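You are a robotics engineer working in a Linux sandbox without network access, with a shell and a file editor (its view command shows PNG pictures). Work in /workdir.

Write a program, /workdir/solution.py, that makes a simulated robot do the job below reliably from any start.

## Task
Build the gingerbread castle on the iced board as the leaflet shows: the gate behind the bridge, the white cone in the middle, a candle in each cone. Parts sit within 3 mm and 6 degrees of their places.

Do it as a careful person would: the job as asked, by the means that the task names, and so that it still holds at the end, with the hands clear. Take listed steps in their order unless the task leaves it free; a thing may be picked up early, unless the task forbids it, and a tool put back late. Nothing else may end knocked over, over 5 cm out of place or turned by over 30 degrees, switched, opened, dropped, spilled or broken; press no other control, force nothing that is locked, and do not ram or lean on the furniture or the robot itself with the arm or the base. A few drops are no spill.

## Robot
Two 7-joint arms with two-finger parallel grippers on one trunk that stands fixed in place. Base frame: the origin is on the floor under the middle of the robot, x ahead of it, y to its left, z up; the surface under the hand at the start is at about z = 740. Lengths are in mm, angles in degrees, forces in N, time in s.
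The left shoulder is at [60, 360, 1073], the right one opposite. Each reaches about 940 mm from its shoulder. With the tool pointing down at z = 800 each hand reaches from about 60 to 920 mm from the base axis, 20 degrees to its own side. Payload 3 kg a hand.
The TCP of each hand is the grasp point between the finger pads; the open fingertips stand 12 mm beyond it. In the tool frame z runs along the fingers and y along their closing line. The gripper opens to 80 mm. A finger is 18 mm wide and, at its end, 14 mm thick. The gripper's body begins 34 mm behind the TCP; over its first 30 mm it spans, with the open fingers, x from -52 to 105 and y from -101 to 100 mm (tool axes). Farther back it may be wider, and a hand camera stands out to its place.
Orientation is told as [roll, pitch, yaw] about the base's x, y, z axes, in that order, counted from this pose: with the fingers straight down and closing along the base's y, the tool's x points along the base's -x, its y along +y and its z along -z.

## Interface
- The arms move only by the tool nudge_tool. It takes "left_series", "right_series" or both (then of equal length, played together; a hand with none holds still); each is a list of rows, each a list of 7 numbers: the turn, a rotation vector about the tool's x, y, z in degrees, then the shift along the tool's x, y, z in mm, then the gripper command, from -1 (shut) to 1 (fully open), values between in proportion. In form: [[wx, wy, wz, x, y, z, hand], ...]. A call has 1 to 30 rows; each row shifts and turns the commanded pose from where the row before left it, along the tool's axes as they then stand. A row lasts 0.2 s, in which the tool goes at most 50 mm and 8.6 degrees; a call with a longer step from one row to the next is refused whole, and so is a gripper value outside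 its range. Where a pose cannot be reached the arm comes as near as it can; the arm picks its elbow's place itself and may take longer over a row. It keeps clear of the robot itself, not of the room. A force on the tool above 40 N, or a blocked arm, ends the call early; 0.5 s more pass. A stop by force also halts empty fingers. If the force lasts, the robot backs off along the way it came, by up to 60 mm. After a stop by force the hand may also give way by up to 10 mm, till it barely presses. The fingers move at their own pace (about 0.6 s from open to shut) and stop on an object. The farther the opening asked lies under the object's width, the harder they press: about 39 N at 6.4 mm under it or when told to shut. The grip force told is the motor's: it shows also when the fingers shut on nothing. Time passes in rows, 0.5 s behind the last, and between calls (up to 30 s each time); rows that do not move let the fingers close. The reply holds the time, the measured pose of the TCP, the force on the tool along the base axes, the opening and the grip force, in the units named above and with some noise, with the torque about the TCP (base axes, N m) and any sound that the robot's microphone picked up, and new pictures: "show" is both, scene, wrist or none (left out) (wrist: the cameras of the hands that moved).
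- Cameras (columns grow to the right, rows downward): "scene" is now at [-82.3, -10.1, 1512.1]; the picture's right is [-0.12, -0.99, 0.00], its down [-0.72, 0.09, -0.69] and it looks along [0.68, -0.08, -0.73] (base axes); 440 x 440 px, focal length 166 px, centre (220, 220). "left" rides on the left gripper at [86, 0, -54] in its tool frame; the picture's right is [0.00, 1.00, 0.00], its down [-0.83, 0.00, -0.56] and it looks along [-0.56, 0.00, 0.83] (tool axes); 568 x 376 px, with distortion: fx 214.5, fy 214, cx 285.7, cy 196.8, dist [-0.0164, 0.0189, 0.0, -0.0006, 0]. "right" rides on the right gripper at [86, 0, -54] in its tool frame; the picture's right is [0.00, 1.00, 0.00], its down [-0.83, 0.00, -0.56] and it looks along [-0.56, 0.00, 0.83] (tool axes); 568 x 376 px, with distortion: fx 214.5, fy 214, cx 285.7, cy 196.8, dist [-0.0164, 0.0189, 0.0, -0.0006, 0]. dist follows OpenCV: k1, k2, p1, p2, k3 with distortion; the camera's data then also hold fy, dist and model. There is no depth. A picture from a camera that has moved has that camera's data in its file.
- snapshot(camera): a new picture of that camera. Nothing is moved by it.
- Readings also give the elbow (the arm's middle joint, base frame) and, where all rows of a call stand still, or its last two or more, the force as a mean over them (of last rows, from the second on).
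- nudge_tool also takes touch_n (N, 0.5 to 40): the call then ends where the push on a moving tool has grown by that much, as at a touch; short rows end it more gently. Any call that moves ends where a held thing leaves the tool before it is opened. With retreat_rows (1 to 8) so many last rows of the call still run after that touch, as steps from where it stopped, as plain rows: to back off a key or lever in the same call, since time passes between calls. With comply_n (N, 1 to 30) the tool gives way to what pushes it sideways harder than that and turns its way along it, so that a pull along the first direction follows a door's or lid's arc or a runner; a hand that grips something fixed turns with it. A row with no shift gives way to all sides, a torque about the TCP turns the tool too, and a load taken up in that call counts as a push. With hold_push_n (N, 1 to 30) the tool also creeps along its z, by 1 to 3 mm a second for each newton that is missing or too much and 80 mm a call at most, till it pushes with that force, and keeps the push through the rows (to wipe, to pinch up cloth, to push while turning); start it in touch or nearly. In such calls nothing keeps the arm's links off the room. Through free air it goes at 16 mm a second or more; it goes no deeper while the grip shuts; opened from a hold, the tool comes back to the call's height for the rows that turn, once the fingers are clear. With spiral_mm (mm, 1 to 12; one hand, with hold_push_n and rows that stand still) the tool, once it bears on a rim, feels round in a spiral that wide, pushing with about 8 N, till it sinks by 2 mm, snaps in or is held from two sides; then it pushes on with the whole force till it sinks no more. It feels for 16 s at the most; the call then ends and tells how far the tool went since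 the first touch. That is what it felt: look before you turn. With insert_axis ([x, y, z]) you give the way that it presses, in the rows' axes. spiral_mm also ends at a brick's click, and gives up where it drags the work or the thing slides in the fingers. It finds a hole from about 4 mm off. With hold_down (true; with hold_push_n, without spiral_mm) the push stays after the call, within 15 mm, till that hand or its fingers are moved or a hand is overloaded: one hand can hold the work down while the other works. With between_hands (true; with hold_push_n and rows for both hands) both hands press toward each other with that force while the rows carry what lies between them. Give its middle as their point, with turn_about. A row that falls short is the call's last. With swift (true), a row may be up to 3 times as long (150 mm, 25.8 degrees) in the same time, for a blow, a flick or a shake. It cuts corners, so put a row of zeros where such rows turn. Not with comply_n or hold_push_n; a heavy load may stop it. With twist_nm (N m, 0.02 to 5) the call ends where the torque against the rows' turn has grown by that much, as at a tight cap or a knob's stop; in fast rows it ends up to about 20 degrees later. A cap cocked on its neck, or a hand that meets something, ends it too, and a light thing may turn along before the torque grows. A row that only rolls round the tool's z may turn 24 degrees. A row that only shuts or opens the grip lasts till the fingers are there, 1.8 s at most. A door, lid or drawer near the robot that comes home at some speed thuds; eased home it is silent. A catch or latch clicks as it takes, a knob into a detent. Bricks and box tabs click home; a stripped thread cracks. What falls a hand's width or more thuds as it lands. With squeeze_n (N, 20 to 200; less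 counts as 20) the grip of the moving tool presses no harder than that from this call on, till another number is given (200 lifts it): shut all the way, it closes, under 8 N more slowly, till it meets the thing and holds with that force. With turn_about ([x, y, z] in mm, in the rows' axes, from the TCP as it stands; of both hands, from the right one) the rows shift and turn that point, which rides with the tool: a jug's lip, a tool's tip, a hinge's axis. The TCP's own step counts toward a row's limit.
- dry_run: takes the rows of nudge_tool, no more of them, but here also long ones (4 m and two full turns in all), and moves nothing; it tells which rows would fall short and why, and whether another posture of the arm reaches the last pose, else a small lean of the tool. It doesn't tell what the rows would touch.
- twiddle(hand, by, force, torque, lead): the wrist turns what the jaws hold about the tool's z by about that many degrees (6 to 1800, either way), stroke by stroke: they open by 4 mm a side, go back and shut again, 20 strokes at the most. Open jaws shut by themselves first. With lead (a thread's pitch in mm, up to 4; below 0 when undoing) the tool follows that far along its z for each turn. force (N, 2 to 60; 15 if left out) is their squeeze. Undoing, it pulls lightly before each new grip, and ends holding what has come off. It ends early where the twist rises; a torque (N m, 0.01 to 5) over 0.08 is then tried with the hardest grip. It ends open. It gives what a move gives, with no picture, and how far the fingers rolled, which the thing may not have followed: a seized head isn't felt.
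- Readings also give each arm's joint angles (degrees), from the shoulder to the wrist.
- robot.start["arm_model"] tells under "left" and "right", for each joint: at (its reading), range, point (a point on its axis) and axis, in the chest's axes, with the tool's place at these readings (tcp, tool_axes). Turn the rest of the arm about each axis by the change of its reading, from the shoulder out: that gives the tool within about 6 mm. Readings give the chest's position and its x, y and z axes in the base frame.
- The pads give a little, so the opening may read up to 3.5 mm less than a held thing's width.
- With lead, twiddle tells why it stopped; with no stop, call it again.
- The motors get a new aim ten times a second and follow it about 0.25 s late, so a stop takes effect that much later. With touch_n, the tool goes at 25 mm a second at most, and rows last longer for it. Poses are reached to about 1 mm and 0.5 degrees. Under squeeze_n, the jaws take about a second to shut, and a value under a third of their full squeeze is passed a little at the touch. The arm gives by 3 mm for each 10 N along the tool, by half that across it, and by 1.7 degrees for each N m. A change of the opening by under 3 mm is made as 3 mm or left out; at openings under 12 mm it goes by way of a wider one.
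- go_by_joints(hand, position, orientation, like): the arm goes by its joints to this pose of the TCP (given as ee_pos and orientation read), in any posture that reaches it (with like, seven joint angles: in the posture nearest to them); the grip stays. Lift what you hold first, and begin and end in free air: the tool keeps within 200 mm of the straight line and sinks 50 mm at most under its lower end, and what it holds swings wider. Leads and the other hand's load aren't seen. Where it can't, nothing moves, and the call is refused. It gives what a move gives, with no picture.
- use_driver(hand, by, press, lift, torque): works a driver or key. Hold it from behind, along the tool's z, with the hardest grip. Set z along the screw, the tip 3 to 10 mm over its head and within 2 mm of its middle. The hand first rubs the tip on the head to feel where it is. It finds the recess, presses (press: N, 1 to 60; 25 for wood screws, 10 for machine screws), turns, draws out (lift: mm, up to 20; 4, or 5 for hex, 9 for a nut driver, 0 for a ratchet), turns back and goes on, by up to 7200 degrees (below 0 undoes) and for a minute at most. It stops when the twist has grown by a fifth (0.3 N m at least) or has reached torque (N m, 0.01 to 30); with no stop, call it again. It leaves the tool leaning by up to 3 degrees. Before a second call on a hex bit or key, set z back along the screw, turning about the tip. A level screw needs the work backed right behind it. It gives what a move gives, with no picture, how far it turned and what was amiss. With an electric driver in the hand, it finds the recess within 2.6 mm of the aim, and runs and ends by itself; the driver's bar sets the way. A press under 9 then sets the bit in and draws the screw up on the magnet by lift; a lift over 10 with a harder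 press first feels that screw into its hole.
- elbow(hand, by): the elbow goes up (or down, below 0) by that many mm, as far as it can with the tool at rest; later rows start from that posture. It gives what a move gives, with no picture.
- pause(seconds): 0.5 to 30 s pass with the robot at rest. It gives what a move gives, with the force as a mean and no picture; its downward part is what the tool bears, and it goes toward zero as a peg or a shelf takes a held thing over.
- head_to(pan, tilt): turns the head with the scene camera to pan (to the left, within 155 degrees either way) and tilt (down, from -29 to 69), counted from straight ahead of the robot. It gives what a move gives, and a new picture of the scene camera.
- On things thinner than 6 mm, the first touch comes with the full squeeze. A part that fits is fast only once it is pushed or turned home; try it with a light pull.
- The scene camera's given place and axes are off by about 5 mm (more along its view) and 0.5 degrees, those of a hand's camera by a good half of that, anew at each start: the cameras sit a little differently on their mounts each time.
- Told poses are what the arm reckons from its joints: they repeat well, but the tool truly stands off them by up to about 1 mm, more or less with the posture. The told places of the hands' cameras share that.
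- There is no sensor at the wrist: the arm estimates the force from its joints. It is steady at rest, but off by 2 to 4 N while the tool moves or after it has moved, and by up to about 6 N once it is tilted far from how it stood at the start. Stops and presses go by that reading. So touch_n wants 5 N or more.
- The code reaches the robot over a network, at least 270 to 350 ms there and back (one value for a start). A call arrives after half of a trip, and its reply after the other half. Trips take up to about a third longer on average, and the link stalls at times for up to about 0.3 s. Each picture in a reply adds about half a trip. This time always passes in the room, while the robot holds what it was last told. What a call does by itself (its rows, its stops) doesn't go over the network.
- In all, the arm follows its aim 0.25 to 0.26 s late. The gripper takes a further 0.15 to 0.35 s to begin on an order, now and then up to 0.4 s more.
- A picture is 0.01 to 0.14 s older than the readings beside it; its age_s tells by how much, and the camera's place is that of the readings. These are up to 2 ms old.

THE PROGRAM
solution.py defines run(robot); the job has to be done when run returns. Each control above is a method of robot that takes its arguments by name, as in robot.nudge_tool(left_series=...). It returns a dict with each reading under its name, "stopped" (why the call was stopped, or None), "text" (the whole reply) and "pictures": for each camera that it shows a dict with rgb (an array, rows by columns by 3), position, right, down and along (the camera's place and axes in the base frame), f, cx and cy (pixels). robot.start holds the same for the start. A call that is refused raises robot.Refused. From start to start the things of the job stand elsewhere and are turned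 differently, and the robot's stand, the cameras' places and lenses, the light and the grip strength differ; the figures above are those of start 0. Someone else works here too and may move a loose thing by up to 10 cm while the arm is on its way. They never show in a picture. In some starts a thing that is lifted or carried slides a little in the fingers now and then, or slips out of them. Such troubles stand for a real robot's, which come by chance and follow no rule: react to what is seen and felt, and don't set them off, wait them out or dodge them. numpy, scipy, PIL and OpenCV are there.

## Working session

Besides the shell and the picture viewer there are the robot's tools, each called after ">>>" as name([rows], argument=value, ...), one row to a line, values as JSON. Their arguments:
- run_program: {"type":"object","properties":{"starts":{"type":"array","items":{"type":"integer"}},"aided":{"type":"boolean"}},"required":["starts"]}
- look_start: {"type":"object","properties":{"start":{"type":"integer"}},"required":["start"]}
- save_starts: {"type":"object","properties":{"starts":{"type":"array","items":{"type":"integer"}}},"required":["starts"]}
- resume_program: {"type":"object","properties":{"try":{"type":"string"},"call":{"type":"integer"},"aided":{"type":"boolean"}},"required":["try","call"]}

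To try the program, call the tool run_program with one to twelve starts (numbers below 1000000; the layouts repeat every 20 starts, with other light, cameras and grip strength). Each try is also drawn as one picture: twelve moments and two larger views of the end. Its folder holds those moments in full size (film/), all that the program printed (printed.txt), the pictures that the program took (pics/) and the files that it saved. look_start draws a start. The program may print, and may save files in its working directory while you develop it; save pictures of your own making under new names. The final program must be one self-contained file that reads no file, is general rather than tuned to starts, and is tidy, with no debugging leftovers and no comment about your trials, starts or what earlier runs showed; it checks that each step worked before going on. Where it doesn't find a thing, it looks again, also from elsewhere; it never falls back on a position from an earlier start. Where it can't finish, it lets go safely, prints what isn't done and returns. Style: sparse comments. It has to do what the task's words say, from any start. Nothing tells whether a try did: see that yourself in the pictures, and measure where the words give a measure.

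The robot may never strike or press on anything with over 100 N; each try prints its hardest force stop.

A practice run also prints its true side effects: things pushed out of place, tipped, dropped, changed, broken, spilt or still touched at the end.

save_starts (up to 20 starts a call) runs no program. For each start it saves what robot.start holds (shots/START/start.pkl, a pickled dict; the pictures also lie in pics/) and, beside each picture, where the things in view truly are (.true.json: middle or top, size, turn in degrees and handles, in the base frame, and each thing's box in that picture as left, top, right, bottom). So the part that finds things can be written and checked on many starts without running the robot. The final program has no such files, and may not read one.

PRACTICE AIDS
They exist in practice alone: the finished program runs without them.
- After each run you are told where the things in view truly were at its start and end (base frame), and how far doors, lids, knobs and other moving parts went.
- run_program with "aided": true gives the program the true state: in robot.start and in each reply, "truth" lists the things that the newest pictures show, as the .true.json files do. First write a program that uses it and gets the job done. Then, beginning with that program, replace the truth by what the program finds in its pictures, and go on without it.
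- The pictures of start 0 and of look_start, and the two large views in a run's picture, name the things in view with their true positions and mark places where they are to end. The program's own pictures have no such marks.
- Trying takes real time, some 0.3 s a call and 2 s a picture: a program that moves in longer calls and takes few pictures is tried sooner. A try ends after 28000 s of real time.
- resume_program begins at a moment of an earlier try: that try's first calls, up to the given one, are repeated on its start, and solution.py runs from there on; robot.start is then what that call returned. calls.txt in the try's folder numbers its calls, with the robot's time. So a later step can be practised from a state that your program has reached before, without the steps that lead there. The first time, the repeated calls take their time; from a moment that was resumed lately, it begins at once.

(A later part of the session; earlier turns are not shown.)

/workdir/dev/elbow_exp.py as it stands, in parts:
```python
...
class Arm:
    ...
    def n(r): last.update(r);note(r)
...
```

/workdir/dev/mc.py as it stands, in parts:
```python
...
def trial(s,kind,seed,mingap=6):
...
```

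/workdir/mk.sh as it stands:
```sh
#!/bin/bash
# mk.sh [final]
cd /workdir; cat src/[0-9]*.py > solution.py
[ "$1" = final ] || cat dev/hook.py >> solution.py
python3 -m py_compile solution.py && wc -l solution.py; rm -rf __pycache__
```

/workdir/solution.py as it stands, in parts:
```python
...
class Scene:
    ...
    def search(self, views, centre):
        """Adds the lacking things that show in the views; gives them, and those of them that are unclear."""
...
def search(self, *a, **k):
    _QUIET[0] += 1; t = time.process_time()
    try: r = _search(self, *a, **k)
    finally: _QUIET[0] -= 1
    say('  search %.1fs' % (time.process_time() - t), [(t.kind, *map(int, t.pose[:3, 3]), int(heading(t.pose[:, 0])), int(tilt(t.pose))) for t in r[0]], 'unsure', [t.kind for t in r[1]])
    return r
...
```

```bash
cd /workdir; cat src/40_fit.py; cat src/65_scene.py
```

```text
# ---------------------------------------------------------------- fitting shapes to pictures

def outline(view, shape, pose, others):
    """The points of the shape's outline that show in the view, their outward normals and colours."""
    eye = apply(inverse(pose), view.eye)
    at, tangent, first, second = shape.edges.transpose(1, 0, 2)
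    facing = [(unit(eye - at) * n).sum(1) for n in (first, second)]
    index = np.flatnonzero(np.where(shape.painted, facing[0] > 0.25, facing[0] * facing[1] < 0) & (shape.colours != ""))
    out = unit(np.cross(tangent[index], at[index] - eye))
    away = np.where(shape.painted[index, None], second[index], first[index] + second[index])
    out *= np.sign((out * away).sum(1))[:, None]
    points, colour = apply(pose, at[index]), shape.colours[index]
    pixel = np.linalg.norm(points - view.eye, axis=1, keepdims=True) / view.focal[0]
    beside = points + 1.5 * pixel * (out @ pose[:3, :3].T)
    keep = view.sees(points, others, 4) & view.sees(beside, others, 4)
    keep &= ~shape.hides(pose, view.eye, points, -0.3)
    for other, place in [(shape, pose), *others]:
        back = inverse(place)
        for solid in other.solids:
            same = keep & (colour == solid.colour)
            if same.any():
                far = apply(back, 4 * beside[same] - 3 * view.eye)
                keep[same] = ~solid.hides(apply(back, view.eye), far, 0)
    points, index = points[keep], index[keep]
    pixels = view.project(points)
    step = view.project(points + tangent[index] @ pose[:3, :3].T * 0.1) - pixels
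    normals = unit(step[:, ::-1] * (1, -1))
    normals *= np.sign((normals * (view.project(beside[keep]) - pixels)).sum(1))[:, None]
    return points, normals, colour[keep], np.clip(np.linalg.norm(step, axis=1) * 15, 0.05, 1)


def find_edges(view, pixels, normals, colour, reach):
    """Signed distances in pixels to where each point's colour ends, and how clear that edge is."""
    n = int(reach * 2)
    steps = np.arange(-n - 4, n + 5) / 2
    track = pixels[:, None] + normals[:, None] * steps[:, None]
    light, own = lookup(view.light, track), np.zeros(track.shape[:2])
    for c in set(colour):
        own[colour == c] = lookup(view.maps[c], track[colour == c])
    slope = sum(np.linalg.norm(d, axis=2) for d in (light[:, 4:] - light[:, :-4], light[:, 3:-1] - light[:, 1:-3]))
    before, here, after = slope[:, 1:-3], slope[:, 2:-2], slope[:, 3:-1]
    ends = np.clip(np.maximum(own[:, :-8], own[:, 1:-7]) - np.minimum(own[:, 8:], own[:, 7:-1]), 0, 1)
    contrast = here / np.sqrt(light[:, 4:-4].mean(2) + 0.005)
    clear = ends * ramp(contrast, 0.08, 0.55) * (here >= before) * (here > after)
    clear *= view.inside(track[:, :-8], 1) & view.inside(track[:, 8:], 1)
    rows, best = np.arange(len(pixels)), (clear * (1 - 0.6 * (steps[4:-4] / (reach + 1)) ** 2)).argmax(1)
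    a, b, c = before[rows, best], here[rows, best], after[rows, best]
    return steps[4:-4][best] + np.clip((c - a) / (4 * (2 * b - a - c) + 1e-6), -0.3, 0.3), clear[rows, best]


def motion_rates(points, gradient, about):
    """How an edge moves in the picture with each part of a twist in the frame about."""
    local = gradient @ about[:3, :3]
    return np.c_[local, np.radians(np.cross(apply(inverse(about), points), local))]


def measure(view, shape, pose, others, reach):
    """For the outline's points: pixels per mm of shift, gap to the edge, its weight, the outline's share."""
    points, normals, colour, share = outline(view, shape, pose, others)
    pixels = view.project(points)
    gap, clear = find_edges(view, pixels, normals, colour, reach)
    gradient = np.stack([((view.project(points + e) - pixels) * normals).sum(1) * 10 for e in np.eye(3) / 10], 1)
    return points, gradient, gap, clear * share, share


class Fit:
    """The motion that lays the outlines of bodies, pairs of shape and pose, on the edges in the views.

    sigma tells how far they may be off, along and round the axes of about (or of the first body).
    With lens_sigma, a twist common to the views' cameras is found too, also from the finger pads.
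    """

    def __init__(self, views, bodies, sigma, others, reaches, about=None, lens_sigma=None):
        about = bodies[0][1] if about is None else about
        prior = np.diag(1 / np.square([*sigma, *(lens_sigma or [1e-3] * 6)]))
        cameras, x, moved = [v.pose for v in views], np.zeros(12), bodies
        for reach in reaches:
            rows = []
            for view in views:
                for k, body in enumerate(moved):
                    around = [*view.hand, *others, *moved[:k], *moved[k + 1:]]
                    points, gradient, *rest = measure(view, *body, around, reach)
                    rows.append((np.c_[motion_rates(points, gradient, about @ twist(x[:6])),
                                       -motion_rates(points, gradient, view.pose)], *rest))
                if lens_sigma and reach < reaches[0]:
                    points, gradient, *rest = measure(view, pad_shape(view.opening), view.tool, [], 1.5 * reach)
                    rows.append((np.c_[np.zeros((len(points), 6)), -motion_rates(points, gradient, view.pose)], *rest))
            rates, gaps, weights, shares = map(np.concatenate, zip(*rows))
            step = np.zeros(12)
            for scale in np.geomspace(reach, max(0.4, reach / 6), 6):
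                w = weights / (1 + ((gaps - rates @ step) / scale) ** 2) ** 2
                step = np.linalg.solve(rates.T @ (rates * w[:, None]) + prior, rates.T @ (w * gaps) - prior @ x)
            x += step
            moved = [(shape, about @ twist(x[:6]) @ inverse(about) @ pose) for shape, pose in bodies]
            if lens_sigma:
                for view, camera in zip(views, cameras):
                    view.pose = camera @ twist(x[6:])
        near = np.exp(-(gaps - rates @ step) ** 2 / 1.5) * np.minimum(shares, 2.5 * weights)
        self.pose, self.lens = moved[0][1], twist(x[6:])
        self.extent, self.support = shares.sum(), near.sum()
        self.share = self.support / (self.extent + 3)
        self.plain = self.share > 0.36 and self.support > 25


# ---------------------------------------------------------------- keeping track of things

SURVEY = ((0, -5, 310), (-60, 20, 290), (60, 10, 290), (-45, -5, 260), (100, 0, 260), (0, 28, 260))
SWEEPS = (0, -60, 60, -130)
FAMILIES = (["keep"], ["tower"], ["wall", "gate"], ["white cone", "pink cone"], ["bridge"], ["candle"])
RESTING = (0.8, 0.8, 0.6, 0.4, 0.4, 1)


class Scene:
    """Knows where the board and the parts are, and moves the hands about to find that out."""

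    def __init__(self, robot):
        self.robot = robot
        self.arms = [Arm(robot, name) for name in ("right", "left")]
        self.places = leaflet()
        self.board = self.room = None
        self.unfound, self.misses = collections.Counter(), 0
        self.things, self.sites, self.trays, self.sockets, self.traces, self.unchecked = [], [], [], [], [], []

    @property
    def loose(self):
        return [t for t in self.things if not t.place]

    def bodies(self, but=None):
        return [t.body for t in self.things if t is not but]

    def obstacles(self, but=None):
        """All that is in the way; the low racks count only for a thing that lies."""
        fixed = [(BOARD, self.board)] + [(RIMS, tray) for tray in self.trays]
        if but and but.lying:
            row = [pose[:3, 3] for kind, pose in self.sockets if kind == "candle"]
            fixed += [(BAR, frame(at, heading(row[0] - row[-1]))) for at in row]
            fixed += [(PEGS, pose) for kind, pose in self.sockets if kind != "candle"]
        return self.bodies(but) + fixed

    @property
    def centre(self):
        return apply(self.board, BOARD_MIDDLE)

    def set_board(self, pose):
        for thing in self.things:
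            if thing.place:
                thing.pose = pose @ inverse(self.board) @ thing.pose
        self.board = pose

    def forget(self, thing):
        self.things.remove(thing)
        if thing.place:
            thing.place.thing = None

    def held(self, thing):
        return any(arm.load is thing for arm in self.arms)

    def lose(self, thing):
        if not self.held(thing):
            self.forget(thing)
            self.traces.append(thing.middle)

    def lacking(self):
        known = collections.Counter(t.kind for t in self.things)
        return collections.Counter({kind: part.count for kind, part in PARTS.items()}) - known

    def route(self, arm, start, goal):
        """Poses from start to goal that keep the hand and its load above all things and off the door."""
        points = hand_shape(80).corners
        if arm.load:
            points = np.vstack([points, apply(arm.hold, arm.load.shape.corners) + (0, 0, 12)])
        a, b = start[:2, 3], goal[:2, 3]
        top = TRAY + max([64] + [SHAPES[kind].height for kind in self.lacking()])
        for thing in self.things:
            at = thing.middle[:2]
            nearest = a + (b - a) * np.clip((at - a) @ (b - a) / ((b - a) @ (b - a) + 1e-6), 0, 1)
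            if thing is not arm.load and np.linalg.norm(at - nearest) < (170 if thing.place else 270):
                top = max(top, thing.top)
        z = top + 25 - min((points @ p[2, :3]).min() for p in arm.between(start, goal, 999, 15) + [start])
        ends = [at_height(p, max(z, p[2, 3])) for p in (start, goal)]
        path = ends
        for aside in range(20, 200, 20):
            way = [p for leg in zip(path, path[1:]) for p in arm.between(*leg, 25)]
            if min(map(self.room.gap, way)) > min(20, *map(self.room.gap, ends)) - 3:
                break
            path = [ends[0], *(shifted(p, (-aside / 3, -aside, 0)) for p in ends), ends[1]]
        return (path if start[2, 3] < z - 3 else path[1:]) + ([goal] if goal[2, 3] < z else [])

    def travel(self, arm, goal, short=False):
        """Goes to goal, or with short only to over it, once the other arm is out of the way."""
        self.make_way(arm)
        path = self.route(arm, arm.tool, goal)
        top = max(p[2, 3] for p in path)
        if path[0][2, 3] > arm.tool[2, 3] and np.allclose(path[0][:2], arm.tool[:2]):
            arm.move(path.pop(0))
        arm.straighten()
        down = len(path) > 1 and goal[2, 3] < top - 25
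        arm.move(*(path[:-1] if down else path))
        arm.straighten()
        if down and not short:
            arm.move(goal)

    def park(self, arm):
        if not arm.parked:
            arm.move(*self.route(arm, arm.tool, arm.home))

    def make_way(self, arm):
        for other in self.arms:
            if other is not arm:
                self.park(other)

    def look_at(self, arm, target, turn, pitch, distance):
        """A view of target from about that side, steepness and distance, as the reach allows."""
        for share, k in itertools.product((1, 0.5, 0), sorted(range(7, -10, -1), key=abs)):
            yaw = arm.bearing(target) + share * turn * arm.side * (1 - 0.1 * max(k, 0))
            pose = camera_pose(target, distance + 8 * k, yaw, pitch - 6 * k)
            pose = at_height(pose, max(p[2, 3] for p in self.route(arm, pose, pose)))
            pose = shifted(pose, (0, min(0, self.room.gap(pose) - 30), 0))
            if arm.effort(pose) < arm.STRAIN:
                if arm.load is None:
                    self.make_way(arm)
                    self.rise(arm)
                    arm.asked = 80
                self.travel(arm, pose)
                return arm.look()
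        raise Trouble("a place to look at is out of reach")

    def rise(self, arm):
        clear = self.route(arm, arm.tool, arm.tool)[0]
        if clear[2, 3] > arm.tool[2, 3] + 10:
            arm.move(clear)

    def nearest_arm(self, point):
        return min(self.arms, key=lambda arm: np.linalg.norm(point[:2] - arm.shoulder[:2]))

    def find_board(self):
        pictures = self.robot.start["pictures"]
        views = [View(pictures["scene"], told_pose(pictures["scene"]))]
        views += [View(pictures[arm.name], arm.tool @ arm.mount, NEUTRAL, arm.tool, arm.opening) for arm in self.arms]
        turns = [(0, 50), (-25, 45), (25, 45), (0, 65), (0, 35)]
        while True:
            self.board, score = spot_board(views[0], (600, 0), 440)
            if score < 0.4:
                self.board, score = max((spot_board(v, (600, 0), 440) for v in views), key=lambda found: found[1])
            if score >= 0.4:
                break
            if not turns:
                raise Trouble("the board was not found")
            pan, down = turns.pop(0)
            picture = self.robot.head_to(pan=pan, tilt=down)["pictures"]["scene"]
            views[0] = View(picture, told_pose(picture))
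        self.room = Room(views, self.centre)
        for arm in self.arms:
            arm.room = self.room

    def calibrate(self, arm):
        """Finds how the camera sits on the hand, and its colour cast, from the board and the finger pads."""
        for turns in ((60, 0, -60), (-45, 10, 45), (30, -10, -70)):
            views = [self.look_at(arm, self.centre, turn, -5 if abs(turn) > 20 else -15, 240) for turn in turns]
            icing = np.vstack([v.rgb[v.maps["icing"] > 0.8] for v in views])
            if len(icing) < 5000:
                continue
            balance = np.median(chroma(icing), axis=1) - GREEN, np.median(icing.mean(1))
            for view in views:
                view.set_balance(balance)
            guess, _ = spot_board(views[1], self.centre, 160)
            fit = Fit(views, [(BOARD, guess)], (20, 20, 0.3, 0.05, 0.05, 5), self.bodies(),
                      (10, 10, 6, 4, 2.5, 2, 2), lens_sigma=(4, 4, 6, 0.7, 0.7, 0.7))
            self.set_board(upright(fit.pose, ICING))
            if fit.share > 0.55:
                arm.mount, arm.balance = arm.mount @ fit.lens, balance
                return
        raise Trouble(f"the {arm.name} camera could not be set by the board")

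    def refit(self, views, thing, sigma=(20, 20, 0.02, 0.02, 0.02, 20), reaches=(4, 2.5, 2), but=None):
        if PARTS[thing.kind].symmetry > 4 and not thing.lying:
            sigma = (*sigma[:5], 0.01)
        return Fit(views, [thing.body], sigma, self.obstacles(but or thing), reaches, thing.level)

    def settle(self, views, thing):
        """Fits a roughly known loose thing to the views, at rest on the table, a tray or the icing."""
        guesses, sigma = [thing], (20, 20, 1.5, 0.02, 0.02, 20)
        if thing.lying:
            guesses, sigma = [thing, Thing(thing.kind, end_for_end(thing.kind, thing.pose))], (20, 20, 5, 3, 8, 20)
        fit = max((self.refit(views, guess, sigma, reaches, thing) for guess in guesses
                   for reaches in ((4, 2.5, 2), (12, 8, 4, 2.5, 2))), key=lambda fit: fit.share)
        thing.pose = fit.pose
        if thing.lying:
            return fit
        floor = min((TABLE, TRAY, ICING), key=lambda z: abs(z - thing.foot) - 2 * (z == TRAY))
        thing.pose = shifted(thing.pose, UP * (floor - thing.foot))
        fit = self.refit(views, thing)
        thing.pose = fit.pose
        return fit

    def search_places(self, views):
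        """Adds the lacking things that have fallen into their places, all the way or not."""
        for place in self.places:
            if self.lacking()[place.kind] and not place.thing and all(p.thing for p in place.on):
                seat, part = self.board @ place.pose, PARTS[place.kind]
                fits = [self.refit(views, Thing(place.kind, shifted(seat, UP * z)), part.play, (5, 3, 2))
                        for z in range(0, max(part.perch, part.entry - 20) + 1, 4)]
                fit = max(fits, key=lambda fit: fit.share)
                thing = Thing(place.kind, fit.pose)
                if fit.plain and has_room(thing, self.loose):
                    self.things.append(thing)
                    if np.linalg.norm((fit.pose - seat)[:3, 3]) < 4:
                        thing.pose, thing.place, place.thing = seat, place, thing
                        self.unchecked.append(place)

    def search_kinds(self, space, kinds, lying):
        """Adds the lacking things of one shape that show in the space, standing or lying."""
        shape, symmetry, trials, found = SHAPES[kinds[0]], PARTS[kinds[0]].symmetry, [], []
        rests = [frame(yaw=yaw) for yaw in ([0] if symmetry > 4 else range(0, 180 if symmetry == 2 else 90, 6))]
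        groups = [shape.solids[:1]]
        if lying and "cone" in kinds[0]:
            groups = [SHAPES[kind].solids for kind in self.lacking().keys() & kinds]
            rests = [frame(UP * 17, yaw, 100) for yaw in range(0, 360, 12)]
        elif lying:
            rests = [frame(UP * (PARTS[kinds[0]].width / 2 + z), yaw, 90) for yaw in range(0, 180, 6) for z in (0, 12)]
        for pose in [pose for solids in groups for pose in space.candidates(solids, rests, self.bodies())]:
            if gap_between(shape, pose, self.bodies()) > -6:
                thing = Thing(identify(space.views, kinds[0], pose, self.bodies())[0], pose)
                trials.append((thing, self.settle(space.views, thing)))
        for thing, fit in sorted(trials, key=lambda trial: -trial[1].share):
            plain = fit.plain and (fit.share > 0.5 or not lying) and self.room.from_leaflet(thing.middle) > 20
            if self.lacking().keys() & kinds and plain and has_room(thing, self.things):
                self.things.append(thing)
                found.append(thing)
        return found

    def search(self, views, centre):
        """Adds the lacking things that show in the views; gives them, and those of them that are unclear."""
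        space, found, unsure = Search(views, centre, self.board), [], []
        for lying, kinds in itertools.product((False, True), FAMILIES):
            if not lying or PARTS[kinds[0]].side_grasps and len(self.sites) == 2:
                while self.lacking().keys() & kinds and (more := self.search_kinds(space, kinds, lying)):
                    found += more
        for thing in found:
            thing.pose = self.refit(views, thing).pose
            thing.kind, thing.pose, sure = identify(views, thing.kind, thing.pose, self.bodies(thing))
            if not sure:
                unsure.append(thing)
        counts = collections.Counter(t.kind for t in self.things)
        return found, unsure + [t for t in found if counts[t.kind] > PARTS[t.kind].count]

    def review(self, views, but=None):
        """Forgets the things that should show plainly in the views and do not."""
        gone = []
        for thing in self.things:
            near = [v for v in views if np.linalg.norm(thing.middle - v.eye) < 380]
            near = [v for v in near if v.sees(thing.middle[None], (), 20)]
            colour, area = presence(near, *thing.body, self.obstacles(thing))
            if thing is not but and area > 40 and colour < 0.25:
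                fit = self.refit(near, thing, RESTING, (3, 2))
                if fit.extent > 25 and fit.share < 0.15:
                    gone.append(thing)
        for thing in gone:
            self.lose(thing)
        return gone

    def survey(self, centre):
        """Looks round centre from three sides, and from more while things there are unclear."""
        arm, views, found = self.nearest_arm(centre), [], []
        for side in SURVEY:
            views.append(self.look_at(arm, np.r_[centre[:2], ICING], *side))
            if len(views) >= 3:
                for thing in found:
                    self.forget(thing)
                self.review(views)
                self.search_places(views)
                found, unsure = self.search(views, centre)
                if not unsure:
                    break
        tray, score = spot_tray(views, centre, self.bodies())
        if score > 0.25 + 0.2 * (len(self.trays) > 1):
            self.trays = [other for other in self.trays if np.linalg.norm((other - tray)[:3, 3]) > 250] + [tray]
        return found

    def get_to_know(self):
        if not self.sites:
            self.find_board()
        for arm in self.arms[len(self.sites):]:
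            self.calibrate(arm)
            site = self.centre + (0, 315 * arm.side, 0)
            self.sockets += [(t.kind, t.pose) for t in self.survey(site) if PARTS[t.kind].socket]
            self.sites.append(site)

    def find_lacking(self):
        """Looks where things were last seen, then all over the table; after a miss, from nearer or farther."""
        ahead = SWEEPS[self.misses % len(SWEEPS)]
        self.misses += 1
        for centre in [*self.traces[::-1][:2], *(site + (ahead, 0, 0) for site in (self.centre, *self.sites))]:
            if self.lacking():
                self.survey(centre)
        self.traces, self.unfound = [], self.lacking()
        if self.unfound:
            raise Trouble("not found: " + ", ".join(self.unfound))
        self.misses = 0

    def follow_board(self, views):
        def fit_at(pose, sigma, reaches):
            castle = [(t.shape, pose @ inverse(self.board) @ t.pose) for t in self.things if t.place]
            return Fit(views, [(BOARD, pose), *castle], sigma, [t.body for t in self.loose], reaches)
        fit = fit_at(upright(self.board, ICING), (0.7, 0.7, 0.5, 0.08, 0.08, 0.15), (3, 2, 2))
        if fit.share < 0.4:
            guesses = [self.board] + [spot_board(v, self.centre, 180)[0] for v in views]
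            fits = [fit_at(upright(g, ICING), (8, 8, 0.5, 0.08, 0.08, 4), (12, 10, 6, 4, 2.5, 2)) for g in guesses]
            best = max(fits, key=lambda fit: fit.share)
            if best.share > 0.45:
                fit = best
            elif fit.share < max(0.22, best.share - 0.05):
                raise Trouble("the board is not where it was")
        self.set_board(fit.pose)

    def verify(self, thing, views, marks):
        """Tells if a placed part sits straight and, with marks, is the right one and way round; else notes how."""
        part, seated = PARTS[thing.kind], self.refit(views, thing, RESTING, (3, 2))
        guesses = [(shifted(thing.pose, UP * z), part.play) for z in range(0, part.perch + 1, 4)]
        if thing.kind == "bridge":
            guesses += [(thing.pose @ frame((0, 1.5 * s, 3), roll=8 * s), (0.7, 0.7, 0.5, 1, 1, 1)) for s in (1, -1)]
        free = max((self.refit(views, Thing(thing.kind, pose), sigma, (5, 3, 2), thing) for pose, sigma in guesses),
                   key=lambda fit: fit.support)
        off = np.linalg.norm(apply(free.pose, thing.shape.middle) - thing.middle)
        turn = np.linalg.norm(untwist(inverse(thing.pose) @ free.pose)[3:])
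        askew = max(off / 3, turn / 6) > (part.good if thing.place.redone < 2 else 1)
        kind, pose, sure = identify(views, thing.kind, thing.pose, self.obstacles(thing))
        sure &= kind not in ("wall", "gate")  # in the castle their faces show only at a graze
        if askew and free.support > 1.2 * seated.support + 6 and free.share > max(0.35, seated.share + 0.05):
            thing.pose = free.pose
        elif marks and sure and (kind != thing.kind or not np.allclose(pose, thing.pose)):
            thing.kind, thing.pose = kind, pose
        else:
            return True
        thing.place.redone += 1
        thing.place.thing = thing.place = None
        return False

    def inspect(self):
        """Looks at the castle from three sides for parts that are gone or sit wrong; new ones are checked closer."""
        arm = self.nearest_arm(self.centre)
        sides = (0, 0, 270), (-65, 10, 270), (65, 10, 270)
        views = [self.look_at(arm, self.board[:3, 3] + UP * 50, *side) for side in sides]
        self.follow_board(views)
        self.review(views)
        new, self.unchecked, wrong = self.unchecked, [], []
        for place in self.places[::-1]:
            if place.thing and not any(other.thing and place in other.on for other in self.places):
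                if not self.verify(place.thing, views + place.close_ups * (place in new), place in new):
                    wrong.append(place.kind)
        if wrong:
            raise Trouble("not sitting right: " + ", ".join(wrong))
```

```bash
cd /workdir; ./mk.sh final; rm -rf src_v13; cp -r src src_v13; cp solution.py final_v13.py; python3 - <<'E'
import ast,re,collections
s=open('solution.py').read()
print('lines',s.count('\n'),'long',[i+1 for i,l in enumerate(s.split('\n')) if len(l)>120])
t=ast.parse(s)
names=collections.Counter(re.findall(r'[A-Za-z_][A-Za-z_0-9]*',s))
defs=[n.name for n in ast.walk(t) if isinstance(n,(ast.FunctionDef,ast.ClassDef))]
defs+=[n.id for n in ast.walk(t) if isinstance(n,ast.Name) and isinstance(n.ctx,ast.Store)]
defs+=[n.attr for n in ast.walk(t) if isinstance(n,ast.Attribute) and isinstance(n.ctx,ast.Store)]
print('once',sorted({d for d in defs if names[d]<2}))
print([l for l in s.split('\n') if re.search(r'open\(|truth|pickle|\.save|imwrite|start \d|trial[^s,\[:]',l)])
E
python3 -m pyflakes solution.py 2>&1 | head; tail -8 solution.py
```

```text
1878 solution.py
lines 1878 long []
once ['run']
[]
python3.13: No module named pyflakes


def run(robot):
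    builder = Builder(robot)
    try:
        builder.build()
    finally:
        builder.finish()
```

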